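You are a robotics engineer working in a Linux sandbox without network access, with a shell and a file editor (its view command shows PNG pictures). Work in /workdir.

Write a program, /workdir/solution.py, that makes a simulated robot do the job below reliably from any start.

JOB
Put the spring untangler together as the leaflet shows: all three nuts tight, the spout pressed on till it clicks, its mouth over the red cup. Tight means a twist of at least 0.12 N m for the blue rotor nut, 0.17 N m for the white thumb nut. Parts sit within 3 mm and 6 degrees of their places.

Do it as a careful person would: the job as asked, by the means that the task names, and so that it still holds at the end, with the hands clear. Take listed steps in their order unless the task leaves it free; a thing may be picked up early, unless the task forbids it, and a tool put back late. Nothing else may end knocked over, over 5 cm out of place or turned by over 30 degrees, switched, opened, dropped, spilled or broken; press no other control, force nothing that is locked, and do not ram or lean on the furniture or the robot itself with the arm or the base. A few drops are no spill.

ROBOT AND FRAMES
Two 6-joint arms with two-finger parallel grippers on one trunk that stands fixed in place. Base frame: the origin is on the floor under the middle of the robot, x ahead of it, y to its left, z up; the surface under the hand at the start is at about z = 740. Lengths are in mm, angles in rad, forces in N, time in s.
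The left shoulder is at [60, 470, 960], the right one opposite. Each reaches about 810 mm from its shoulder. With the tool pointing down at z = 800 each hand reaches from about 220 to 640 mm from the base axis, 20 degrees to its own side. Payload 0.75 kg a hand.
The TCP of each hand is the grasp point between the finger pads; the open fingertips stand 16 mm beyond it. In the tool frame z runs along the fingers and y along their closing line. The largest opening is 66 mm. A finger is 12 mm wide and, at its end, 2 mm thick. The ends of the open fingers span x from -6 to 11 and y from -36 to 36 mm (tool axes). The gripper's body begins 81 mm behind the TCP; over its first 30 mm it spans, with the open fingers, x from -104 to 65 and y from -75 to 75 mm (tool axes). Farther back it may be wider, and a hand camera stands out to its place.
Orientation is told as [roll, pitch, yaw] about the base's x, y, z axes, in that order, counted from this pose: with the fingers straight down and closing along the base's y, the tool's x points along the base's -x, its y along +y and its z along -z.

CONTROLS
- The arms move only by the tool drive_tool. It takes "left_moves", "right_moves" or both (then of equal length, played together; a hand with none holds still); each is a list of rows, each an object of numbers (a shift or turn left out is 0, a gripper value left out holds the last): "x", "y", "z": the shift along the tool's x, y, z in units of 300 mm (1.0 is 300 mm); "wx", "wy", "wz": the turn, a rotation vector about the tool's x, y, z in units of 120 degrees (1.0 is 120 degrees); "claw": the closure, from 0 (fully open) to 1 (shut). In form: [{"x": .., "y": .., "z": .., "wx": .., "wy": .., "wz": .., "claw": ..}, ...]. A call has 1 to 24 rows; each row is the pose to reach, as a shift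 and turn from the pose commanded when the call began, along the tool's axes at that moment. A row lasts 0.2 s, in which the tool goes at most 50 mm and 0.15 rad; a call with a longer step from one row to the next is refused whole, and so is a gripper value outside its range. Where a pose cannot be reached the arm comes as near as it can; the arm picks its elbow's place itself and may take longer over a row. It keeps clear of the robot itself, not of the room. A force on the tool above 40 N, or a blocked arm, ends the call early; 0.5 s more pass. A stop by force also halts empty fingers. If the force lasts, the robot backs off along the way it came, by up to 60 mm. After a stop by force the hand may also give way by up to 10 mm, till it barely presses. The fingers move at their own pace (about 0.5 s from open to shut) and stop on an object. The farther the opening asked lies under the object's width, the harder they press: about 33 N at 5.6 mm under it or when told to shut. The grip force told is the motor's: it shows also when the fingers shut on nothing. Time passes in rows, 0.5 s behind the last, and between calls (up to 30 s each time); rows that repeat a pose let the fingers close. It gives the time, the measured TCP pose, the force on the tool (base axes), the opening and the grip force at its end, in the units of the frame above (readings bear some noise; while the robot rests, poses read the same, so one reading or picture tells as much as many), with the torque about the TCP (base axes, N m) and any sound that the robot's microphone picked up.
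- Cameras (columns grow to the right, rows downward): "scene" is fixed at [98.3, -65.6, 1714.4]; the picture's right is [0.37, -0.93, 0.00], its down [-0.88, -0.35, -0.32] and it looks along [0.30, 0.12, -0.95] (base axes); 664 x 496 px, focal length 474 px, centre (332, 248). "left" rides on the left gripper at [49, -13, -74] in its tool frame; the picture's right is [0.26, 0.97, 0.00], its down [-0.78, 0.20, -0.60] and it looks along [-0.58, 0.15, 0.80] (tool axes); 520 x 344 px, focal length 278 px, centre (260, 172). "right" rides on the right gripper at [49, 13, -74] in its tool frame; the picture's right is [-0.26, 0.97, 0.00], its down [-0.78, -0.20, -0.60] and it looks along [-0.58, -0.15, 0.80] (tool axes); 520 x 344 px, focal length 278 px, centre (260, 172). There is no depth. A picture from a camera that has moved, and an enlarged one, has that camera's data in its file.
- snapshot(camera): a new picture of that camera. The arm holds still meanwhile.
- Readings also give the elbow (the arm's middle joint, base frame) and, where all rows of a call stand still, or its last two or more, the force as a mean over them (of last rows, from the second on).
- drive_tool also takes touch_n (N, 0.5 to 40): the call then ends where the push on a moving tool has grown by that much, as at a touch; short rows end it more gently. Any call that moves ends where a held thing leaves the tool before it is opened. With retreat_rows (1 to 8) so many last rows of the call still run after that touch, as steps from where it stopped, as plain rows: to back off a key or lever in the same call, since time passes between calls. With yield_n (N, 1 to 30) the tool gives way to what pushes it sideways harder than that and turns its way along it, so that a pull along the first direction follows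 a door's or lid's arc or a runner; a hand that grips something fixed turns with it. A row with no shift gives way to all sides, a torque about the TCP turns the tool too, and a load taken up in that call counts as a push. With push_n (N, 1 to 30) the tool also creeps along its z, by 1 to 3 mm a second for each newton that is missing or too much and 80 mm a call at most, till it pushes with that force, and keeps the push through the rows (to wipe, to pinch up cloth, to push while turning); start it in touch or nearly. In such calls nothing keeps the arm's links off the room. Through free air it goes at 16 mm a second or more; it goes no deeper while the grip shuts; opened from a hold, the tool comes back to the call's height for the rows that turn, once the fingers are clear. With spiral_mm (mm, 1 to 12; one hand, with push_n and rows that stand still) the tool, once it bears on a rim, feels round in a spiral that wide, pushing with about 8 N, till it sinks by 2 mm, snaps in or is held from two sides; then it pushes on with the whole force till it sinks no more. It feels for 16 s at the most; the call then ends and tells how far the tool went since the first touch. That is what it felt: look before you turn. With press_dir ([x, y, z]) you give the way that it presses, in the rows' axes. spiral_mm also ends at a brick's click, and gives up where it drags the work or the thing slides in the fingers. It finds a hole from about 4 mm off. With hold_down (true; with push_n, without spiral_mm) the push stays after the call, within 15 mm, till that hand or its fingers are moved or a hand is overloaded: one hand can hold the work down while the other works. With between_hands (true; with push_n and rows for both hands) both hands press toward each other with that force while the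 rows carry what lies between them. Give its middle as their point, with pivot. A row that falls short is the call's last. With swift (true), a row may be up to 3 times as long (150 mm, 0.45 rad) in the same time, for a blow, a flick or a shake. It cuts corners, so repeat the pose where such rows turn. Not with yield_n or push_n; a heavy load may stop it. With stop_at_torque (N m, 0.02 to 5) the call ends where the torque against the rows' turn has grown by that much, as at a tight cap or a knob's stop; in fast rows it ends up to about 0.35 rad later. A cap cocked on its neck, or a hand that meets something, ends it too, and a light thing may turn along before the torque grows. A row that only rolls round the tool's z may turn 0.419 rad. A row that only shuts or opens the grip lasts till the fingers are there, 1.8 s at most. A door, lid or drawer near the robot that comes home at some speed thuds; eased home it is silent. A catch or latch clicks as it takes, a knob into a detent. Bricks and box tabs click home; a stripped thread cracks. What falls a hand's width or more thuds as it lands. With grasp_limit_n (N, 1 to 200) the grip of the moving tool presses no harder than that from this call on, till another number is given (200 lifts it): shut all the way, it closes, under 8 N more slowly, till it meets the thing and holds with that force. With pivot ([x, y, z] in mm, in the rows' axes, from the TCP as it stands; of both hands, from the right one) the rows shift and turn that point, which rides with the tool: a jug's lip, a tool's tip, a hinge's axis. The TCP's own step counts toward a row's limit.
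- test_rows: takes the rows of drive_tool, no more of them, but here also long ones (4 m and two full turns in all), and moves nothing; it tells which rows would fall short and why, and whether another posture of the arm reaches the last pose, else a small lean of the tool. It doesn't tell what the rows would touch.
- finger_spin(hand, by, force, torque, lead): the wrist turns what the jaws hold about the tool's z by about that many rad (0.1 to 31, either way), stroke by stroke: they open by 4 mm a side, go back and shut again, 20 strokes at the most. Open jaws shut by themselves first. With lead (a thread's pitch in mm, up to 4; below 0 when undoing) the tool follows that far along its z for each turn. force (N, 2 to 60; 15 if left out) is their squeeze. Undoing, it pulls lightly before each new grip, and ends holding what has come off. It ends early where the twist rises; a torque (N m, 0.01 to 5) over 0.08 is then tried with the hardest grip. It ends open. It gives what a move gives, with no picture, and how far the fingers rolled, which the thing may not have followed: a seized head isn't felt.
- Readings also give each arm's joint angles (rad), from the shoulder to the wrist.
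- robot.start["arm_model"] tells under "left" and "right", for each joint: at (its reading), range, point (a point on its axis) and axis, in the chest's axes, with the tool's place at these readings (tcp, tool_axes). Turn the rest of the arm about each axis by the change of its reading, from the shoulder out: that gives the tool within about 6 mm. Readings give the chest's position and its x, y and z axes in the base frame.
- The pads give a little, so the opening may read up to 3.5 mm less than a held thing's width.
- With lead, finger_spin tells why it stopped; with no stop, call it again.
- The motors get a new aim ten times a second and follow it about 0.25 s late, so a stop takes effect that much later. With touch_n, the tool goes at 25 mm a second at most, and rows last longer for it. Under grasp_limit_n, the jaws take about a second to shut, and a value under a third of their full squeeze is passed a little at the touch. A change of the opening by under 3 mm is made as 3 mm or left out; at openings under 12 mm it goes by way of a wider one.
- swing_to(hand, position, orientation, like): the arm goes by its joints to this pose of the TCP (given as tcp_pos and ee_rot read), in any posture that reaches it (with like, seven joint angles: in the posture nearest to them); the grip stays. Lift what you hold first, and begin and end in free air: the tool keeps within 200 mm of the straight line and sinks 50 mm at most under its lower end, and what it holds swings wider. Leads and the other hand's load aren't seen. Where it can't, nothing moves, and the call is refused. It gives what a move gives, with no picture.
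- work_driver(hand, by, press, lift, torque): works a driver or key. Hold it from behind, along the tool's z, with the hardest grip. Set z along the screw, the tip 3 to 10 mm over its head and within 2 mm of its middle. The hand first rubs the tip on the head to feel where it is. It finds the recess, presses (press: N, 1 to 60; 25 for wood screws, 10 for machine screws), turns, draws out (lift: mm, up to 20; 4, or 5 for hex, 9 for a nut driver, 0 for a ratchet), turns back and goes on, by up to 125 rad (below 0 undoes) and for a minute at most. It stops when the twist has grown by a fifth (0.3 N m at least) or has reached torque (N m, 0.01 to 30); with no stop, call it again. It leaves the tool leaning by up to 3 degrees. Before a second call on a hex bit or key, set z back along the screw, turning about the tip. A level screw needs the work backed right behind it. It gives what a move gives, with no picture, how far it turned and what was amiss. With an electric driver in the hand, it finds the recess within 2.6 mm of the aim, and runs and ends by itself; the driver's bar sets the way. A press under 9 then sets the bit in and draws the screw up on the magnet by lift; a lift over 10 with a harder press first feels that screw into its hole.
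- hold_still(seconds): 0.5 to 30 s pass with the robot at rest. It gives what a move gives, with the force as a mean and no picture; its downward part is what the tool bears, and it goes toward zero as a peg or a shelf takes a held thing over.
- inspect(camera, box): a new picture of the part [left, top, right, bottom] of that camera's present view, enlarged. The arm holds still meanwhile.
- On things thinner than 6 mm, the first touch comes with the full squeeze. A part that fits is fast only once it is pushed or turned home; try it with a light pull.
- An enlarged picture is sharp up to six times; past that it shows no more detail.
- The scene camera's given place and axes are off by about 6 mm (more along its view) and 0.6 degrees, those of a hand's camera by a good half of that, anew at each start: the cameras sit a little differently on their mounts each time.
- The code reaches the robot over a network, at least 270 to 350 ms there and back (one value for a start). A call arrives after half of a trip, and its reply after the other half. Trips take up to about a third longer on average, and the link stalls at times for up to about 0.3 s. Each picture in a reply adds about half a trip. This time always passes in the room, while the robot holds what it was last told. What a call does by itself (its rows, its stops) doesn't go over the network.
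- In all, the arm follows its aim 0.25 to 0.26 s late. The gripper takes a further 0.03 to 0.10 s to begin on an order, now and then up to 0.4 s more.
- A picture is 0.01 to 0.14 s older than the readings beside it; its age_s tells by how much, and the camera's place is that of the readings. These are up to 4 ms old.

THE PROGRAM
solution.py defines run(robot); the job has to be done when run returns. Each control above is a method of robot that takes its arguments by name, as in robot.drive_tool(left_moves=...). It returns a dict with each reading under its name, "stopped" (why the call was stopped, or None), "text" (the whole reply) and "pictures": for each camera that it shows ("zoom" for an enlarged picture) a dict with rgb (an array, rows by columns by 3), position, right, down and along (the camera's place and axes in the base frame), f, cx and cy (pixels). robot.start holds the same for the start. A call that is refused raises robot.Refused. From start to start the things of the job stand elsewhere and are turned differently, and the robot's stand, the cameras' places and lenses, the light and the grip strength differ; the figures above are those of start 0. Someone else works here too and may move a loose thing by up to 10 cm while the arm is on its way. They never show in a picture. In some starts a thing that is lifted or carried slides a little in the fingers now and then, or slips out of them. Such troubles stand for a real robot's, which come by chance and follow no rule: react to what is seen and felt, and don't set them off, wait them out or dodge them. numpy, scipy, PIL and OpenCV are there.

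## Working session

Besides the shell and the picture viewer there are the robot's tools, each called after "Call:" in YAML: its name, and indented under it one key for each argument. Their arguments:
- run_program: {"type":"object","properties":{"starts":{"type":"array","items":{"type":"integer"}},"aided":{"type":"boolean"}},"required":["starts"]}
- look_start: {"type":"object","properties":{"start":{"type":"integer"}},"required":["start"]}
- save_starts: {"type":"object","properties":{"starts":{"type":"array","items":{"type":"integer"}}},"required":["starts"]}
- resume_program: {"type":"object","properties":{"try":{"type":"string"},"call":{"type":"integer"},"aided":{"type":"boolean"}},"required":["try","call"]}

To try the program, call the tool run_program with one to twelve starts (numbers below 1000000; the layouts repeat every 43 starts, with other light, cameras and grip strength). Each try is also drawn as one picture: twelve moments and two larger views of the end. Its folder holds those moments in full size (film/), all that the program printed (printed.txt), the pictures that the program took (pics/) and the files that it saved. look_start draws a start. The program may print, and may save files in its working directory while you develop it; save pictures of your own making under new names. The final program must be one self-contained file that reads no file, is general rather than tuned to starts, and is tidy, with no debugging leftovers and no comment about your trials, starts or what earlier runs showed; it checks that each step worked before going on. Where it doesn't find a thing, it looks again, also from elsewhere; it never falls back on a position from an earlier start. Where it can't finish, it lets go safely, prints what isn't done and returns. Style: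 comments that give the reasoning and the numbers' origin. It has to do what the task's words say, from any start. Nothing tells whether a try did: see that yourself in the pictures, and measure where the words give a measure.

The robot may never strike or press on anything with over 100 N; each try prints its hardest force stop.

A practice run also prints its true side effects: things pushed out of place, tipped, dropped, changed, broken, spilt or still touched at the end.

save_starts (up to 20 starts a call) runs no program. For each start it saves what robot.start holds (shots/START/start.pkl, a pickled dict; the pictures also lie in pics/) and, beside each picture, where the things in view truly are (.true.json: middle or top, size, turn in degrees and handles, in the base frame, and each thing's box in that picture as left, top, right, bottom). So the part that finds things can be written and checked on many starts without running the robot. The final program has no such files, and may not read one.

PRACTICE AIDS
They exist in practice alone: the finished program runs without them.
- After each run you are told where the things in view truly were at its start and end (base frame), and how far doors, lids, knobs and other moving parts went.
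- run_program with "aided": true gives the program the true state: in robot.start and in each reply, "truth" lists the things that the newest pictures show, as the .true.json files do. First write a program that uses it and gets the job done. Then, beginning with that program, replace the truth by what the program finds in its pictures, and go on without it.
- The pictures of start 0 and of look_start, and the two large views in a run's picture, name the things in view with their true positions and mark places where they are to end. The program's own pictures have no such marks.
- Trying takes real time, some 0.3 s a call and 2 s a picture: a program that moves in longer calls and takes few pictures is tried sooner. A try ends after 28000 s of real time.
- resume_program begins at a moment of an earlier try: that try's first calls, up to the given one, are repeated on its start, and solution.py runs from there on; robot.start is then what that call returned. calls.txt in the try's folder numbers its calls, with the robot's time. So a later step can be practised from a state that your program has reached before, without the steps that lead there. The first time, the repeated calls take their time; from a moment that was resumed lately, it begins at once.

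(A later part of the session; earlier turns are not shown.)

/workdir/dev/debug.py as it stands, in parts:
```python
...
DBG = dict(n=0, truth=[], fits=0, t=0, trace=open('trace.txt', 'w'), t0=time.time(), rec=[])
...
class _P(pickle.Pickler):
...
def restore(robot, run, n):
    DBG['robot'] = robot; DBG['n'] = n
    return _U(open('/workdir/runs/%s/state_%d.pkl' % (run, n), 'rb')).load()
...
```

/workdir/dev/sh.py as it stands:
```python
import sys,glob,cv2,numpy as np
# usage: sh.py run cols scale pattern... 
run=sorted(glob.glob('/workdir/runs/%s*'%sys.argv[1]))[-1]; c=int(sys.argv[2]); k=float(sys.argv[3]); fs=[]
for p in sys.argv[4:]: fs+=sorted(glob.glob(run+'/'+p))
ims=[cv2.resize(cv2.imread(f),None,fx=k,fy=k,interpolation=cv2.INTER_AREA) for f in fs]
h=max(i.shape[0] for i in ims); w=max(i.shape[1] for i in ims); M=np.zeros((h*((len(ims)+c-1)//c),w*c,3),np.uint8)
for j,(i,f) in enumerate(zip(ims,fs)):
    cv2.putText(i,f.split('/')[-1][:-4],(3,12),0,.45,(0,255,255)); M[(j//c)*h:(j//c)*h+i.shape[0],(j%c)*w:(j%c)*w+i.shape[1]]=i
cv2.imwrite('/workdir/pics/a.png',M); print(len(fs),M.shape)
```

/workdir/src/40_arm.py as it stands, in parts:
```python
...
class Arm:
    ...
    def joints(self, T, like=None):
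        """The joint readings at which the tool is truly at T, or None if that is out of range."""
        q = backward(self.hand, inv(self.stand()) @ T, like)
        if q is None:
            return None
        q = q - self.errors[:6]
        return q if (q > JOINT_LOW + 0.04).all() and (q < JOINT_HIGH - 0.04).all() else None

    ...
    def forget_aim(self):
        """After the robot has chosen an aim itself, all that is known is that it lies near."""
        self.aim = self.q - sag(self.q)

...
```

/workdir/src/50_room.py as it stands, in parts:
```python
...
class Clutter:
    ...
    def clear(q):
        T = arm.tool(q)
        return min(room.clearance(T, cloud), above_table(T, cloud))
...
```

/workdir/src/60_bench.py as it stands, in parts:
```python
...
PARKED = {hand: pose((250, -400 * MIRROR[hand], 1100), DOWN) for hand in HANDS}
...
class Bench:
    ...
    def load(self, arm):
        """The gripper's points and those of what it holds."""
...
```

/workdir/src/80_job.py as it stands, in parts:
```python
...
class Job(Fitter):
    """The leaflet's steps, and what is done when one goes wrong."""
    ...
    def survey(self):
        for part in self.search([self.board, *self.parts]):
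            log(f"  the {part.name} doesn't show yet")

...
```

Call:
run_program:
  starts: [0,1,2,3,4,5,6,7,8,9]
  aided: true

```text
start 0: the program ran to its end; ended at 200 s after 141 calls; force stops 0; side effects: none; picture: runs/027_start0/film.png
truly, at the start (base frame, mm): untangler base middle [524.0, 96.0, 823.0], turned -78.0 degrees; orange rotor middle [344.0, 165.0, 748.0], turned -96.0 degrees; clear drum middle [529.0, 267.0, 775.0], turned 87.0 degrees; black drum lid middle [361.0, 293.0, 751.0], turned 110.0 degrees; red catch cup middle [317.0, -103.0, 764.0], turned 17.0 degrees; yellow funnel middle [387.0, 12.0, 766.0], turned -35.0 degrees; blue rotor nut middle [615.0, 233.0, 747.0], turned -130.0 degrees; white thumb nut middle [286.0, 21.0, 747.0], turned -151.0 degrees; white thumb nut middle [512.0, -190.0, 747.0], turned 43.0 degrees; grey outlet spout middle [511.0, -187.0, 749.0], turned -150.0 degrees; brass thumb nut middle [463.0, -233.0, 747.0], turned -90.0 degrees; peg board middle [535.0, -101.0, 759.0], turned -90.0 degrees; ram bar middle [400.0, -290.0, 747.0], turned -90.0 degrees; steel lever middle [330.0, -293.0, 754.0], turned -180.0 degrees; red spacer middle [523.0, -235.0, 750.0], turned -90.0 degrees; brass thumb nut middle [463.0, -293.0, 747.0], turned -90.0 degrees
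truly, at the end (base frame, mm): untangler base middle [524.0, 96.0, 823.0], turned -78.0 degrees; orange rotor middle [344.0, 165.0, 748.0], turned -96.0 degrees; clear drum middle [529.0, 267.0, 775.0], turned 87.0 degrees; black drum lid middle [361.0, 293.0, 751.0], turned 110.0 degrees; red catch cup middle [317.0, -103.0, 764.0], turned 17.0 degrees; yellow funnel middle [387.0, 12.0, 766.0], turned -35.0 degrees; blue rotor nut middle [615.0, 233.0, 747.0], turned -130.0 degrees; white thumb nut middle [286.0, 21.0, 747.0], turned -151.0 degrees; white thumb nut middle [512.0, -190.0, 747.0], turned 43.0 degrees; grey outlet spout middle [511.0, -187.0, 749.0], turned -150.0 degrees; black ball knob middle [330.0, -440.0, 753.0], turned -90.0 degrees; steel lever middle [330.0, -293.0, 754.0], turned -180.0 degrees; brass die middle [400.0, -440.0, 751.0], turned -90.0 degrees; ram bar middle [400.0, -290.0, 747.0], turned -90.0 degrees; blue bridge middle [383.0, -610.0, 765.0], turned -90.0 degrees; brass thumb nut middle [463.0, -293.0, 747.0], turned -90.0 degrees
[0 t0 r0] STEP 0 calibrate the cameras on the base
[85 t137 r125] calibrated on 1 + 16 + 15 views, which miss by 1.2 to 4.3 standard deviations
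[86 t137 r129] STEP 1 find the parts
[141 t150 r271]    off/tilt: rotor 2/0, blue nut 1/0, drum 0/0, lid 2/0, white nut 2/0, white nut 2/0, cup 2/0, spout 2/91, funnel 1/0
[141 t150 r271] END at step 2 of 14

start 1: the program ran to its end; ended at 195 s after 139 calls; force stops 0; side effects: none; picture: runs/027_start1/film.png
truly, at the start (base frame, mm): untangler base middle [509.0, 28.0, 823.0], turned -103.0 degrees; orange rotor middle [313.0, 43.0, 748.0], turned 139.0 degrees; clear drum middle [512.0, 197.0, 775.0], turned -76.0 degrees; black drum lid middle [321.0, 164.0, 751.0], turned 96.0 degrees; red catch cup middle [393.0, -166.0, 764.0], turned -169.0 degrees; yellow funnel middle [576.0, -138.0, 766.0], turned 179.0 degrees; blue rotor nut middle [394.0, 42.0, 747.0], turned -60.0 degrees; white thumb nut middle [231.0, -199.0, 747.0], turned 34.0 degrees; white thumb nut middle [332.0, -125.0, 747.0], turned -126.0 degrees; grey outlet spout middle [293.0, -50.0, 749.0], turned 37.0 degrees; brass thumb nut middle [413.0, -283.0, 747.0], turned -90.0 degrees; ram bar middle [350.0, -340.0, 747.0], turned -90.0 degrees; peg board middle [509.0, -160.0, 759.0], turned -76.0 degrees; steel lever middle [280.0, -343.0, 754.0], turned 180.0 degrees; red spacer middle [473.0, -285.0, 750.0], turned -90.0 degrees; brass thumb nut middle [413.0, -343.0, 747.0], turned -90.0 degrees
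truly, at the end (base frame, mm): untangler base middle [509.0, 28.0, 823.0], turned -103.0 degrees; orange rotor middle [313.0, 43.0, 748.0], turned 139.0 degrees; clear drum middle [512.0, 197.0, 775.0], turned -76.0 degrees; black drum lid middle [321.0, 164.0, 751.0], turned 96.0 degrees; red catch cup middle [393.0, -166.0, 764.0], turned -169.0 degrees; yellow funnel middle [576.0, -138.0, 766.0], turned 179.0 degrees; blue rotor nut middle [394.0, 42.0, 747.0], turned -60.0 degrees; white thumb nut middle [231.0, -199.0, 747.0], turned 34.0 degrees; white thumb nut middle [332.0, -125.0, 747.0], turned -126.0 degrees; grey outlet spout middle [293.0, -50.0, 749.0], turned 37.0 degrees; steel lever middle [280.0, -343.0, 754.0], turned 180.0 degrees; black ball knob middle [280.0, -490.0, 753.0], turned -90.0 degrees; ram bar middle [350.0, -340.0, 747.0], turned -90.0 degrees; brass die middle [350.0, -490.0, 751.0], turned -90.0 degrees; brass thumb nut middle [413.0, -343.0, 747.0], turned -90.0 degrees; brass thumb nut middle [413.0, -283.0, 747.0], turned -90.0 degrees
[0 t0 r0] STEP 0 calibrate the cameras on the base
[85 t137 r120] calibrated on 1 + 16 + 16 views, which miss by 1.1 to 3.1 standard deviations
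[86 t137 r125] STEP 1 find the parts
[139 t147 r257]    off/tilt: rotor 2/0, blue nut 1/0, drum 1/0, lid 2/0, white nut 2/0, white nut 126/0, cup 2/0, spout 4/87, funnel 2/0
[139 t147 r257] END at step 2 of 14

start 2: the program ran to its end; ended at 219 s after 141 calls; force stops 0; side effects: none; picture: runs/027_start2/film.png
truly, at the start (base frame, mm): untangler base middle [490.0, 34.0, 823.0], turned -91.0 degrees; orange rotor middle [289.0, 127.0, 748.0], turned 12.0 degrees; clear drum middle [507.0, 246.0, 775.0], turned 150.0 degrees; black drum lid middle [352.0, 228.0, 751.0], turned -90.0 degrees; red catch cup middle [302.0, -169.0, 764.0], turned 17.0 degrees; yellow funnel middle [353.0, -55.0, 766.0], turned -4.0 degrees; blue rotor nut middle [224.0, 192.0, 747.0], turned -94.0 degrees; white thumb nut middle [262.0, -32.0, 747.0], turned 68.0 degrees; white thumb nut middle [341.0, 60.0, 747.0], turned 144.0 degrees; grey outlet spout middle [426.0, -189.0, 756.0], turned -112.0 degrees; peg board middle [484.0, -179.0, 759.0], turned -105.0 degrees; brass thumb nut middle [413.0, -283.0, 747.0], turned -90.0 degrees; red spacer middle [473.0, -285.0, 750.0], turned -90.0 degrees; ram bar middle [350.0, -340.0, 747.0], turned -90.0 degrees; return spring middle [530.0, -285.0, 762.0], turned -90.0 degrees; brass thumb nut middle [413.0, -343.0, 747.0], turned -90.0 degrees
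truly, at the end (base frame, mm): untangler base middle [490.0, 34.0, 823.0], turned -91.0 degrees; orange rotor middle [289.0, 127.0, 748.0], turned 12.0 degrees; clear drum middle [507.0, 246.0, 775.0], turned 150.0 degrees; black drum lid middle [352.0, 228.0, 751.0], turned -90.0 degrees; red catch cup middle [302.0, -169.0, 764.0], turned 17.0 degrees; yellow funnel middle [353.0, -55.0, 766.0], turned -4.0 degrees; blue rotor nut middle [224.0, 192.0, 747.0], turned -94.0 degrees; white thumb nut middle [262.0, -32.0, 747.0], turned 68.0 degrees; white thumb nut middle [341.0, 60.0, 747.0], turned 144.0 degrees; grey outlet spout middle [426.0, -189.0, 756.0], turned -112.0 degrees; steel lever middle [280.0, -343.0, 754.0], turned -180.0 degrees; black ball knob middle [280.0, -490.0, 753.0], turned -90.0 degrees; ram bar middle [350.0, -340.0, 747.0], turned -90.0 degrees; brass die middle [350.0, -490.0, 751.0], turned -90.0 degrees; brass thumb nut middle [413.0, -343.0, 747.0], turned -90.0 degrees; brass thumb nut middle [413.0, -283.0, 747.0], turned -90.0 degrees
[0 t0 r0] STEP 0 calibrate the cameras on the base
[87 t154 r132] calibrated on 1 + 16 + 16 views, which miss by 0.9 to 4.2 standard deviations
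[88 t154 r135] STEP 1 find the parts
[141 t165 r280]    off/tilt: rotor 0/0, blue nut 1/0, drum 1/0, lid 1/0, white nut 1/0, white nut 1/0, cup 1/0, spout 4/91, funnel 1/0
[141 t165 r281] END at step 2 of 14

start 3: the program ran to its end; ended at 203 s after 139 calls; force stops 0; side effects: none; picture: runs/027_start3/film.png
truly, at the start (base frame, mm): untangler base middle [548.0, -30.0, 823.0], turned -77.0 degrees; orange rotor middle [383.0, 46.0, 748.0], turned -52.0 degrees; clear drum middle [591.0, 152.0, 775.0], turned -38.0 degrees; black drum lid middle [408.0, 200.0, 751.0], turned -145.0 degrees; red catch cup middle [382.0, -255.0, 764.0], turned 0.0 degrees; yellow funnel middle [357.0, -46.0, 766.0], turned -4.0 degrees; blue rotor nut middle [427.0, -74.0, 747.0], turned -57.0 degrees; white thumb nut middle [354.0, -182.0, 747.0], turned 20.0 degrees; white thumb nut middle [402.0, -175.0, 747.0], turned 119.0 degrees; grey outlet spout middle [351.0, 54.0, 758.0], turned 167.0 degrees; brass thumb nut middle [463.0, -333.0, 747.0], turned -90.0 degrees; peg board middle [535.0, -201.0, 759.0], turned -90.0 degrees; ram bar middle [400.0, -390.0, 747.0], turned -90.0 degrees; steel lever middle [330.0, -393.0, 754.0], turned 180.0 degrees; red spacer middle [523.0, -335.0, 750.0], turned -90.0 degrees; brass thumb nut middle [463.0, -393.0, 747.0], turned -90.0 degrees
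truly, at the end (base frame, mm): untangler base middle [548.0, -30.0, 823.0], turned -77.0 degrees; orange rotor middle [383.0, 46.0, 748.0], turned -52.0 degrees; clear drum middle [591.0, 152.0, 775.0], turned -38.0 degrees; black drum lid middle [408.0, 200.0, 751.0], turned -145.0 degrees; red catch cup middle [382.0, -255.0, 764.0], turned 0.0 degrees; yellow funnel middle [357.0, -46.0, 766.0], turned -4.0 degrees; blue rotor nut middle [427.0, -74.0, 747.0], turned -57.0 degrees; white thumb nut middle [354.0, -182.0, 747.0], turned 20.0 degrees; white thumb nut middle [402.0, -175.0, 747.0], turned 119.0 degrees; grey outlet spout middle [351.0, 54.0, 758.0], turned 167.0 degrees; steel lever middle [330.0, -393.0, 754.0], turned 180.0 degrees; black ball knob middle [330.0, -540.0, 753.0], turned -90.0 degrees; ram bar middle [400.0, -390.0, 747.0], turned -90.0 degrees; brass die middle [400.0, -540.0, 751.0], turned -90.0 degrees; brass thumb nut middle [463.0, -393.0, 747.0], turned -90.0 degrees; brass thumb nut middle [463.0, -333.0, 747.0], turned -90.0 degrees
[0 t0 r0] STEP 0 calibrate the cameras on the base
[87 t145 r137] calibrated on 1 + 16 + 16 views, which miss by 0.9 to 3.6 standard deviations
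[88 t145 r144] STEP 1 find the parts
[139 t156 r271]    off/tilt: rotor 1/0, blue nut 1/0, drum 1/0, lid 1/0, white nut 1/0, white nut 1/0, cup 1/0, spout 1/85, funnel 1/0
[139 t156 r271] END at step 2 of 14

start 4: the program ran to its end; ended at 211 s after 140 calls; force stops 0; side effects: none; picture: runs/027_start4/film.png
truly, at the start (base frame, mm): untangler base middle [468.0, 55.0, 823.0], turned 6.0 degrees; orange rotor middle [418.0, 176.0, 748.0], turned 81.0 degrees; clear drum middle [437.0, 293.0, 775.0], turned -150.0 degrees; black drum lid middle [294.0, 319.0, 751.0], turned -90.0 degrees; red catch cup middle [283.0, -138.0, 764.0], turned 159.0 degrees; yellow funnel middle [305.0, 0.0, 766.0], turned 119.0 degrees; blue rotor nut middle [413.0, -185.0, 747.0], turned -90.0 degrees; white thumb nut middle [385.0, -97.0, 747.0], turned 46.0 degrees; white thumb nut middle [259.0, 135.0, 747.0], turned -153.0 degrees; grey outlet spout middle [320.0, 136.0, 749.0], turned 93.0 degrees; brass thumb nut middle [413.0, -233.0, 747.0], turned -90.0 degrees; ram bar middle [350.0, -290.0, 747.0], turned -90.0 degrees; steel lever middle [280.0, -293.0, 754.0], turned 180.0 degrees; peg board middle [485.0, -101.0, 759.0], turned -90.0 degrees; red spacer middle [473.0, -235.0, 750.0], turned -90.0 degrees; brass thumb nut middle [413.0, -293.0, 747.0], turned -90.0 degrees
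truly, at the end (base frame, mm): untangler base middle [468.0, 55.0, 823.0], turned 6.0 degrees; orange rotor middle [418.0, 176.0, 748.0], turned 81.0 degrees; clear drum middle [437.0, 293.0, 775.0], turned -150.0 degrees; black drum lid middle [294.0, 319.0, 751.0], turned -90.0 degrees; red catch cup middle [283.0, -138.0, 764.0], turned 159.0 degrees; yellow funnel middle [305.0, 0.0, 766.0], turned 119.0 degrees; blue rotor nut middle [413.0, -185.0, 747.0], turned -90.0 degrees; white thumb nut middle [385.0, -97.0, 747.0], turned 46.0 degrees; white thumb nut middle [259.0, 135.0, 747.0], turned -153.0 degrees; grey outlet spout middle [320.0, 136.0, 749.0], turned 93.0 degrees; black ball knob middle [280.0, -440.0, 753.0], turned -90.0 degrees; steel lever middle [280.0, -293.0, 754.0], turned 180.0 degrees; brass die middle [350.0, -440.0, 751.0], turned -90.0 degrees; ram bar middle [350.0, -290.0, 747.0], turned -90.0 degrees; brass thumb nut middle [413.0, -293.0, 747.0], turned -90.0 degrees; blue bridge middle [332.0, -610.0, 765.0], turned -90.0 degrees
[0 t0 r0] STEP 0 calibrate the cameras on the base
[85 t142 r134] calibrated on 1 + 16 + 16 views, which miss by 1.2 to 3.5 standard deviations
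[86 t142 r141] STEP 1 find the parts
[140 t156 r278]    off/tilt: rotor 1/0, blue nut 1/0, drum 1/0, lid 1/0, white nut 2/0, white nut 1/0, cup 1/0, spout 2/89, funnel 1/0
[140 t156 r278] END at step 2 of 14

start 5: the program ran to its end; ended at 200 s after 137 calls; force stops 0; side effects: none; picture: runs/027_start5/film.png
truly, at the start (base frame, mm): untangler base middle [506.0, 64.0, 823.0], turned -83.0 degrees; orange rotor middle [260.0, 173.0, 748.0], turned -113.0 degrees; clear drum middle [561.0, 283.0, 775.0], turned 91.0 degrees; black drum lid middle [305.0, 289.0, 751.0], turned -77.0 degrees; red catch cup middle [282.0, -52.0, 764.0], turned 5.0 degrees; yellow funnel middle [375.0, 24.0, 766.0], turned -22.0 degrees; blue rotor nut middle [279.0, 58.0, 747.0], turned -80.0 degrees; white thumb nut middle [386.0, -58.0, 747.0], turned -70.0 degrees; white thumb nut middle [444.0, 252.0, 747.0], turned -27.0 degrees; grey outlet spout middle [379.0, -185.0, 749.0], turned 151.0 degrees; peg board middle [479.0, -105.0, 759.0], turned -90.0 degrees; brass thumb nut middle [413.0, -233.0, 747.0], turned -90.0 degrees; return spring middle [530.0, -235.0, 762.0], turned -90.0 degrees; ram bar middle [350.0, -290.0, 747.0], turned -90.0 degrees; brass thumb nut middle [413.0, -293.0, 747.0], turned -90.0 degrees; steel lever middle [280.0, -293.0, 754.0], turned 180.0 degrees
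truly, at the end (base frame, mm): untangler base middle [506.0, 64.0, 823.0], turned -83.0 degrees; orange rotor middle [260.0, 173.0, 748.0], turned -113.0 degrees; clear drum middle [561.0, 283.0, 775.0], turned 91.0 degrees; black drum lid middle [305.0, 289.0, 751.0], turned -77.0 degrees; red catch cup middle [282.0, -52.0, 764.0], turned 5.0 degrees; yellow funnel middle [375.0, 24.0, 766.0], turned -22.0 degrees; blue rotor nut middle [279.0, 58.0, 747.0], turned -80.0 degrees; white thumb nut middle [386.0, -58.0, 747.0], turned -70.0 degrees; white thumb nut middle [444.0, 252.0, 747.0], turned -27.0 degrees; grey outlet spout middle [379.0, -185.0, 749.0], turned 151.0 degrees; black ball knob middle [280.0, -440.0, 753.0], turned -90.0 degrees; steel lever middle [280.0, -293.0, 754.0], turned 180.0 degrees; brass die middle [350.0, -440.0, 751.0], turned -90.0 degrees; ram bar middle [350.0, -290.0, 747.0], turned -90.0 degrees; brass thumb nut middle [413.0, -293.0, 747.0], turned -90.0 degrees; blue bridge middle [332.0, -610.0, 765.0], turned -90.0 degrees
[0 t0 r0] STEP 0 calibrate the cameras on the base
[84 t140 r132] calibrated on 1 + 16 + 16 views, which miss by 0.8 to 1.7 standard deviations
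[85 t140 r138] STEP 1 find the parts
[137 t150 r271]    off/tilt: rotor 1/0, blue nut 1/0, drum 1/0, lid 1/0, white nut 1/0, white nut 1/0, cup 1/0, spout 2/90, funnel 1/0
[137 t150 r271] END at step 2 of 14

start 6: the program ran to its end; ended at 206 s after 138 calls; force stops 0; side effects: none; picture: runs/027_start6/film.png
truly, at the start (base frame, mm): untangler base middle [521.0, 75.0, 823.0], turned 59.0 degrees; orange rotor middle [344.0, 157.0, 748.0], turned -86.0 degrees; clear drum middle [568.0, 254.0, 775.0], turned -173.0 degrees; black drum lid middle [399.0, 289.0, 751.0], turned -97.0 degrees; red catch cup middle [374.0, -76.0, 764.0], turned -176.0 degrees; yellow funnel middle [587.0, -126.0, 778.0], turned 87.0 degrees; blue rotor nut middle [276.0, 206.0, 747.0], turned -175.0 degrees; white thumb nut middle [432.0, -140.0, 747.0], turned 63.0 degrees; white thumb nut middle [527.0, -183.0, 747.0], turned -86.0 degrees; grey outlet spout middle [316.0, 58.0, 749.0], turned 22.0 degrees; brass thumb nut middle [463.0, -233.0, 747.0], turned -90.0 degrees; steel lever middle [330.0, -293.0, 754.0], turned -180.0 degrees; ram bar middle [400.0, -290.0, 747.0], turned -90.0 degrees; peg board middle [535.0, -101.0, 759.0], turned -90.0 degrees; brass thumb nut middle [463.0, -293.0, 747.0], turned -90.0 degrees; red spacer middle [523.0, -235.0, 750.0], turned -90.0 degrees
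truly, at the end (base frame, mm): untangler base middle [521.0, 75.0, 823.0], turned 59.0 degrees; orange rotor middle [344.0, 157.0, 748.0], turned -86.0 degrees; clear drum middle [568.0, 254.0, 775.0], turned -173.0 degrees; black drum lid middle [399.0, 289.0, 751.0], turned -97.0 degrees; red catch cup middle [374.0, -76.0, 764.0], turned -176.0 degrees; yellow funnel middle [587.0, -126.0, 778.0], turned 87.0 degrees; blue rotor nut middle [276.0, 206.0, 747.0], turned -175.0 degrees; white thumb nut middle [432.0, -140.0, 747.0], turned 63.0 degrees; white thumb nut middle [527.0, -183.0, 747.0], turned -86.0 degrees; grey outlet spout middle [316.0, 58.0, 749.0], turned 22.0 degrees; black ball knob middle [330.0, -440.0, 753.0], turned -90.0 degrees; steel lever middle [330.0, -293.0, 754.0], turned -180.0 degrees; brass die middle [400.0, -440.0, 751.0], turned -90.0 degrees; ram bar middle [400.0, -290.0, 747.0], turned -90.0 degrees; blue bridge middle [383.0, -610.0, 765.0], turned -90.0 degrees; brass thumb nut middle [463.0, -293.0, 747.0], turned -90.0 degrees
[0 t0 r0] STEP 0 calibrate the cameras on the base
[86 t147 r126] calibrated on 1 + 16 + 15 views, which miss by 1.3 to 4.6 standard deviations
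[87 t147 r130] STEP 1 find the parts
[138 t157 r264]    off/tilt: rotor 1/0, blue nut 2/0, drum 1/0, lid 1/0, white nut 2/0, white nut 3/0, cup 2/0, spout 3/87, funnel 2/0
[138 t157 r264] END at step 2 of 14

start 7: the program ran to its end; ended at 214 s after 144 calls; force stops 0; side effects: none; picture: runs/027_start7/film.png
truly, at the start (base frame, mm): untangler base middle [502.0, -8.0, 823.0], turned 117.0 degrees; orange rotor middle [350.0, 72.0, 748.0], turned -98.0 degrees; clear drum middle [555.0, 177.0, 775.0], turned -109.0 degrees; black drum lid middle [405.0, 175.0, 751.0], turned -90.0 degrees; red catch cup middle [403.0, -179.0, 764.0], turned 0.0 degrees; yellow funnel middle [322.0, -178.0, 766.0], turned -117.0 degrees; blue rotor nut middle [341.0, 245.0, 747.0], turned 87.0 degrees; white thumb nut middle [298.0, -41.0, 747.0], turned -73.0 degrees; white thumb nut middle [372.0, -30.0, 747.0], turned 110.0 degrees; grey outlet spout middle [574.0, -252.0, 757.0], turned -17.0 degrees; peg board middle [551.0, -198.0, 759.0], turned -78.0 degrees; brass thumb nut middle [463.0, -333.0, 747.0], turned -90.0 degrees; ram bar middle [400.0, -390.0, 747.0], turned -90.0 degrees; red spacer middle [523.0, -335.0, 750.0], turned -90.0 degrees; steel lever middle [330.0, -393.0, 754.0], turned -180.0 degrees; brass thumb nut middle [463.0, -393.0, 747.0], turned -90.0 degrees
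truly, at the end (base frame, mm): untangler base middle [502.0, -8.0, 823.0], turned 117.0 degrees; orange rotor middle [350.0, 72.0, 748.0], turned -98.0 degrees; clear drum middle [555.0, 177.0, 775.0], turned -109.0 degrees; black drum lid middle [405.0, 175.0, 751.0], turned -90.0 degrees; red catch cup middle [403.0, -179.0, 764.0], turned 0.0 degrees; yellow funnel middle [322.0, -178.0, 766.0], turned -117.0 degrees; blue rotor nut middle [341.0, 245.0, 747.0], turned 87.0 degrees; white thumb nut middle [298.0, -41.0, 747.0], turned -73.0 degrees; white thumb nut middle [372.0, -30.0, 747.0], turned 110.0 degrees; grey outlet spout middle [574.0, -252.0, 757.0], turned -17.0 degrees; steel lever middle [330.0, -393.0, 754.0], turned -180.0 degrees; black ball knob middle [330.0, -540.0, 753.0], turned -90.0 degrees; ram bar middle [400.0, -390.0, 747.0], turned -90.0 degrees; brass die middle [400.0, -540.0, 751.0], turned -90.0 degrees; brass thumb nut middle [463.0, -393.0, 747.0], turned -90.0 degrees; brass thumb nut middle [463.0, -333.0, 747.0], turned -90.0 degrees
[0 t0 r0] STEP 0 calibrate the cameras on the base
[88 t150 r138] calibrated on 1 + 16 + 15 views, which miss by 1.2 to 4.4 standard deviations
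[89 t150 r145] STEP 1 find the parts
[144 t162 r284]    off/tilt: rotor 1/0, blue nut 2/0, drum 0/0, lid 1/0, white nut 2/0, white nut 1/0, cup 2/0, spout 3/104, funnel 2/0
[144 t162 r284] END at step 2 of 14

start 8: the program ran to its end; ended at 211 s after 142 calls; force stops 0; side effects: none; picture: runs/027_start8/film.png
truly, at the start (base frame, mm): untangler base middle [468.0, 113.0, 823.0], turned 87.0 degrees; orange rotor middle [239.0, 152.0, 748.0], turned 90.0 degrees; clear drum middle [518.0, 300.0, 775.0], turned -96.0 degrees; black drum lid middle [362.0, 296.0, 751.0], turned 169.0 degrees; red catch cup middle [295.0, -141.0, 764.0], turned -56.0 degrees; yellow funnel middle [511.0, -147.0, 778.0], turned 130.0 degrees; blue rotor nut middle [275.0, -11.0, 747.0], turned 7.0 degrees; white thumb nut middle [363.0, -102.0, 747.0], turned 64.0 degrees; white thumb nut middle [349.0, 183.0, 747.0], turned 176.0 degrees; grey outlet spout middle [334.0, 97.0, 749.0], turned 91.0 degrees; brass thumb nut middle [413.0, -233.0, 747.0], turned -90.0 degrees; ram bar middle [350.0, -290.0, 747.0], turned -90.0 degrees; steel lever middle [280.0, -293.0, 754.0], turned 180.0 degrees; peg board middle [524.0, -104.0, 759.0], turned -90.0 degrees; red spacer middle [473.0, -235.0, 750.0], turned -90.0 degrees; return spring middle [530.0, -235.0, 762.0], turned -90.0 degrees
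truly, at the end (base frame, mm): untangler base middle [468.0, 113.0, 823.0], turned 87.0 degrees; orange rotor middle [239.0, 152.0, 748.0], turned 90.0 degrees; clear drum middle [518.0, 300.0, 775.0], turned -96.0 degrees; black drum lid middle [362.0, 296.0, 751.0], turned 169.0 degrees; red catch cup middle [295.0, -141.0, 764.0], turned -56.0 degrees; yellow funnel middle [511.0, -147.0, 778.0], turned 130.0 degrees; blue rotor nut middle [275.0, -11.0, 747.0], turned 7.0 degrees; white thumb nut middle [363.0, -102.0, 747.0], turned 64.0 degrees; white thumb nut middle [349.0, 183.0, 747.0], turned 176.0 degrees; grey outlet spout middle [334.0, 97.0, 749.0], turned 91.0 degrees; black ball knob middle [280.0, -440.0, 753.0], turned -90.0 degrees; steel lever middle [280.0, -293.0, 754.0], turned 180.0 degrees; brass die middle [350.0, -440.0, 751.0], turned -90.0 degrees; ram bar middle [350.0, -290.0, 747.0], turned -90.0 degrees; brass thumb nut middle [413.0, -293.0, 747.0], turned -90.0 degrees; blue bridge middle [332.0, -610.0, 765.0], turned -90.0 degrees
[0 t0 r0] STEP 0 calibrate the cameras on the base
[86 t145 r141] calibrated on 1 + 16 + 16 views, which miss by 1.0 to 6.2 standard deviations
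[87 t145 r148] STEP 1 find the parts
[142 t160 r288]    off/tilt: rotor 1/0, blue nut 2/0, drum 1/0, lid 0/0, white nut 2/0, white nut 1/0, cup 1/0, spout 4/86, funnel 2/0
[142 t160 r288] END at step 2 of 14

start 9: the program ran to its end; ended at 202 s after 143 calls; force stops 0; side effects: none; picture: runs/027_start9/film.png
truly, at the start (base frame, mm): untangler base middle [535.0, 63.0, 823.0], turned -91.0 degrees; orange rotor middle [365.0, 62.0, 748.0], turned -62.0 degrees; clear drum middle [593.0, 245.0, 775.0], turned -14.0 degrees; black drum lid middle [335.0, 205.0, 751.0], turned 80.0 degrees; red catch cup middle [433.0, -161.0, 764.0], turned 144.0 degrees; yellow funnel middle [605.0, -199.0, 766.0], turned 90.0 degrees; blue rotor nut middle [386.0, -43.0, 747.0], turned -35.0 degrees; white thumb nut middle [281.0, 16.0, 747.0], turned -158.0 degrees; white thumb nut middle [339.0, -30.0, 747.0], turned 105.0 degrees; grey outlet spout middle [454.0, -77.0, 749.0], turned 93.0 degrees; brass thumb nut middle [463.0, -283.0, 747.0], turned -90.0 degrees; ram bar middle [400.0, -340.0, 747.0], turned -90.0 degrees; steel lever middle [330.0, -343.0, 754.0], turned -180.0 degrees; peg board middle [557.0, -124.0, 759.0], turned -91.0 degrees; red spacer middle [523.0, -285.0, 750.0], turned -90.0 degrees; brass thumb nut middle [463.0, -343.0, 747.0], turned -90.0 degrees
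truly, at the end (base frame, mm): untangler base middle [535.0, 63.0, 823.0], turned -91.0 degrees; orange rotor middle [365.0, 62.0, 748.0], turned -62.0 degrees; clear drum middle [593.0, 245.0, 775.0], turned -14.0 degrees; black drum lid middle [335.0, 205.0, 751.0], turned 80.0 degrees; red catch cup middle [433.0, -161.0, 764.0], turned 144.0 degrees; yellow funnel middle [605.0, -199.0, 766.0], turned 90.0 degrees; blue rotor nut middle [386.0, -43.0, 747.0], turned -35.0 degrees; white thumb nut middle [281.0, 16.0, 747.0], turned -158.0 degrees; white thumb nut middle [339.0, -30.0, 747.0], turned 105.0 degrees; grey outlet spout middle [454.0, -77.0, 749.0], turned 93.0 degrees; steel lever middle [330.0, -343.0, 754.0], turned -180.0 degrees; black ball knob middle [330.0, -490.0, 753.0], turned -90.0 degrees; ram bar middle [400.0, -340.0, 747.0], turned -90.0 degrees; brass die middle [400.0, -490.0, 751.0], turned -90.0 degrees; brass thumb nut middle [463.0, -343.0, 747.0], turned -90.0 degrees; brass thumb nut middle [463.0, -283.0, 747.0], turned -90.0 degrees
[0 t0 r0] STEP 0 calibrate the cameras on the base
[86 t141 r131] calibrated on 1 + 16 + 14 views, which miss by 1.4 to 6.9 standard deviations
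[87 t141 r138] STEP 1 find the parts
[143 t152 r277]    off/tilt: rotor 0/0, blue nut 1/0, drum 1/0, lid 1/0, white nut 1/0, white nut 0/0, cup 1/0, spout 2/87, funnel 1/0
[143 t152 r277] END at step 2 of 14
```

```bash
cd /workdir && grep "fit white" runs/027_start1/trace.txt | cut -c1-150; python3 dev/sh.py 027_start1 4 0.4 'fits/*whitenut.jpg'
```

```text
[123]    fit white nut scene f4071 e0.00 p0.00 n0 [0. 0. 0.] [0. 0. 0.] [546.4  117.61 752.1 ] 0.0s
[124]    fit white nut scene f4076 e0.69 p1.00 n94 [-1.5   3.28 -0.52] [ 2.3   1.32 -0.  ] [457.77 -39.19 753.6 ] 0.7s
[125]    fit white nut scene f4071 e0.88 p0.99 n135 [-1.07 -0.56 -0.64] [ 0.16  0.72 -0.  ] [ 337.55 -125.95  739.36] 0.2s
[126]    fit white nut scene f4071 e0.89 p0.88 n134 [-1.64 -0.42 -0.94] [0.51 0.51 0.  ] [ 236.87 -200.54  739.06] 0.5s
[127]    fit white nut scene f4071 e0.52 p0.98 n148 [ 0.24  1.03 -0.69] [ 0.15 -0.71 -0.  ] [ 338.87 -126.42  755.69] 0.5s
[128]    fit white nut scene f4071 e0.49 p0.85 n149 [-0.83  1.13 -0.53] [ 0.28 -0.25 -0.  ] [ 237.68 -201.25  755.53] 0.5s
[129]    fit white nut scene f4071 e0.00 p0.00 n0 [0. 0. 0.] [0. 0. 0.] [546.4  117.61 752.1 ] 0.0s
[130]    fit white nut scene f4076 e0.69 p1.00 n92 [-1.41  3.1  -0.52] [ 2.3   1.28 -0.  ] [457.59 -39.16 753.51] 0.4s
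[131]    fit white nut scene f4071 e0.89 p0.88 n134 [-1.64 -0.39 -0.86] [0.57 0.47 0.  ] [ 236.87 -200.51  739.14] 0.5s
[132]    fit white nut scene f4071 e0.52 p0.85 n149 [-0.82  1.17 -0.53] [ 0.37 -0.26 -0.  ] [ 237.69 -201.28  755.53] 0.5s
10 (594, 1064, 3)
```

View /workdir/pics/a.png

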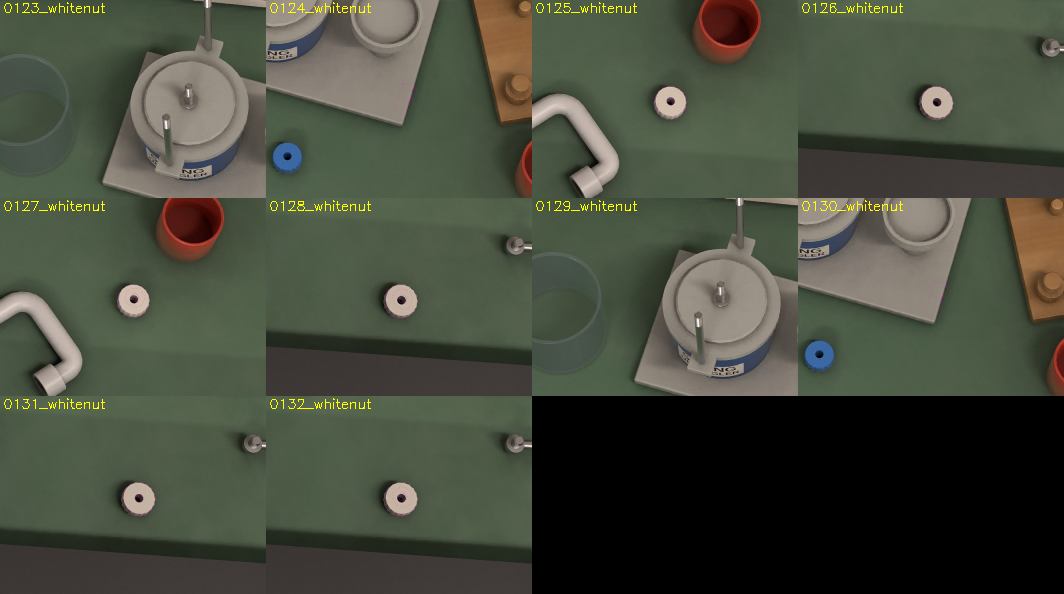

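```bash
cd /workdir && python3 - <<'E'
import cv2,numpy as np
ims=[]
for k in range(10):
    im=cv2.imread('runs/027_start%d/map.png'%k)[:, 60:900]; cv2.putText(im,str(k),(5,30),0,1.2,(255,255,255),2); ims.append(cv2.resize(im,None,fx=.42,fy=.42,interpolation=cv2.INTER_AREA))
ims+= [ims[0]*0]*2
cv2.imwrite('pics/a.png',np.vstack([np.hstack(ims[i:i+4]) for i in (0,4,8)]))
E
ls runs/027_start0/*.pkl
```

```text
runs/027_start0/moves.pkl
runs/027_start0/state_0.pkl
runs/027_start0/state_86.pkl
```

View /workdir/pics/a.png

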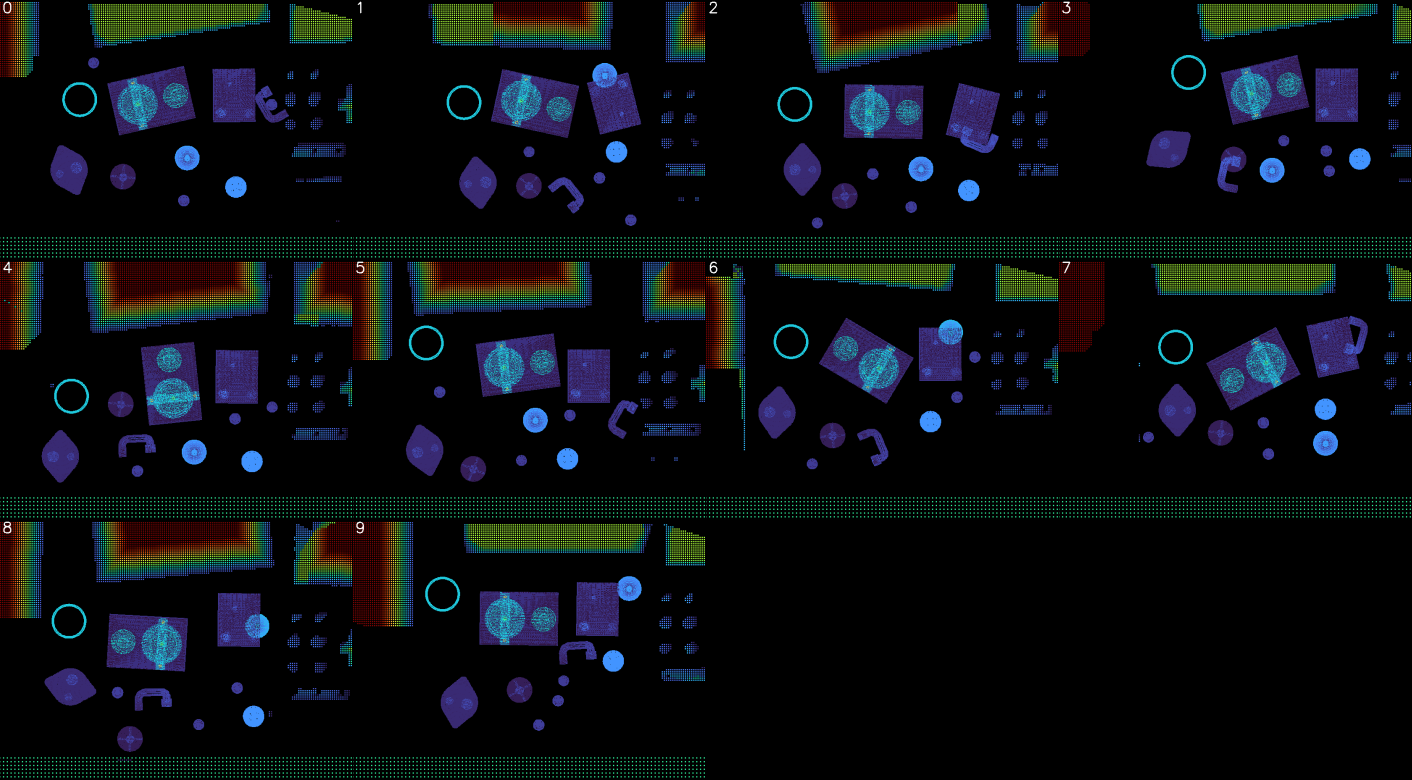

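```bash
cd /workdir && ls runs/027_start0/pics | tail -4; cat runs/027_start0/pics/$(ls runs/027_start0/pics | tail -2 | head -1) | head -c 600; echo; sed -n '85,90p;139,142p' runs/027_start0/calls.txt | cut -c1-160; python3 - <<'E'
import json,glob
d=json.load(open(glob.glob('/workdir/shots/7/**/*scene*.true.json',recursive=True)[0])); ts=d if isinstance(d,list) else d['things']
print([t for t in ts if 'spout' in t['name']])
E
```

```text
166_zoom.json
166_zoom.png
167_zoom.json
167_zoom.png
{"position": [98.3, -65.6, 1714.4], "right": [0.3683, -0.9297, 0.0], "down": [-0.8806, -0.3489, -0.3207], "along": [0.2981, 0.1181, -0.9472], "f": 2838.4, "cx": 287.1, "cy": 224.1, "age_s": 0.098}
85 137.8 s inspect
86 142.2 s snapshot
87 148.1 s drive_tool
88 149.8 s drive_tool
89 150.1 s inspect
90 151.8 s inspect
139 197.9 s inspect
140 198.6 s inspect
141 199.3 s inspect
[{'name': 'grey outlet spout', 'centre': [574.0, -252.0, 757.0], 'size': [87.0, 22.0, 49.0], 'yaw': -17.0, 'tilt': 107, 'foot_top_z': [732.0, 782.0], 'box': [443, 145, 470, 187]}]
```

```bash
cd /workdir && cat > dev/replay.py <<'E'
# replay.py run start... : rebuilds the state after the survey from a run's pictures -> dev/lay/K.pkl
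import os, sys, json, glob
os.makedirs('/tmp/h', exist_ok=True); os.makedirs('/workdir/dev/lay', exist_ok=True); os.chdir('/tmp/h')
for f in sorted(glob.glob('/workdir/src/*.py')) + ['/workdir/dev/debug.py']: exec(compile(open(f).read(), f, 'exec'))
from PIL import Image
DBG['quiet'] = True
def one(k):
    run = '%s_start%d' % (sys.argv[1], k); d = '/workdir/runs/' + run
    n = max(int(f.split('_')[-1][:-4]) for f in glob.glob(d + '/state_*.pkl'))
    count = sum(l.split()[-1] in ('inspect', 'snapshot') and int(l.split()[0]) > n for l in open(d + '/calls.txt') if l[0].isdigit())
    files = sorted(glob.glob(d + '/pics/*.png'))[-count:]
    class R:
        class Refused(Exception): pass
        def inspect(s, camera, box=None):
            f = files.pop(0); p = dict(json.load(open(f[:-3] + 'json')), rgb=np.array(Image.open(f).convert('RGB')))
            return dict(pictures={'zoom': p, camera: p}, stopped=None, text='')
        snapshot = inspect
    job = restore(R(), run, n)
    def park(self, arm): arm.q = arm.joints(PARKED[arm.hand]); arm.forget_aim()
    Job.park = park; job.survey()
    _P(open('/workdir/dev/lay/%d.pkl' % k, 'wb')).dump(job) if not [p.cache.clear() for p in job.rig.lenses.values()] is None else 0
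    return k, len(files), [p.name for p in job.parts if p.T is None]
from multiprocessing import Pool
cv2.setNumThreads(1)
for r in Pool(2).imap(one, [int(a) for a in sys.argv[2:]]): print(r)
E
export OMP_NUM_THREADS=1 OPENBLAS_NUM_THREADS=1; time python3 dev/replay.py 027 0 1 2 3 4 5 6 7 8 9
```

```text
(0, 0, [])
(1, 0, [])
(2, 0, [])
(3, 0, [])
(4, 0, [])
(5, 0, [])
(6, 0, [])
(7, 0, [])
(8, 0, [])
(9, 0, [])
real	1m50.171s
user	3m29.811s
sys	0m1.828s
```

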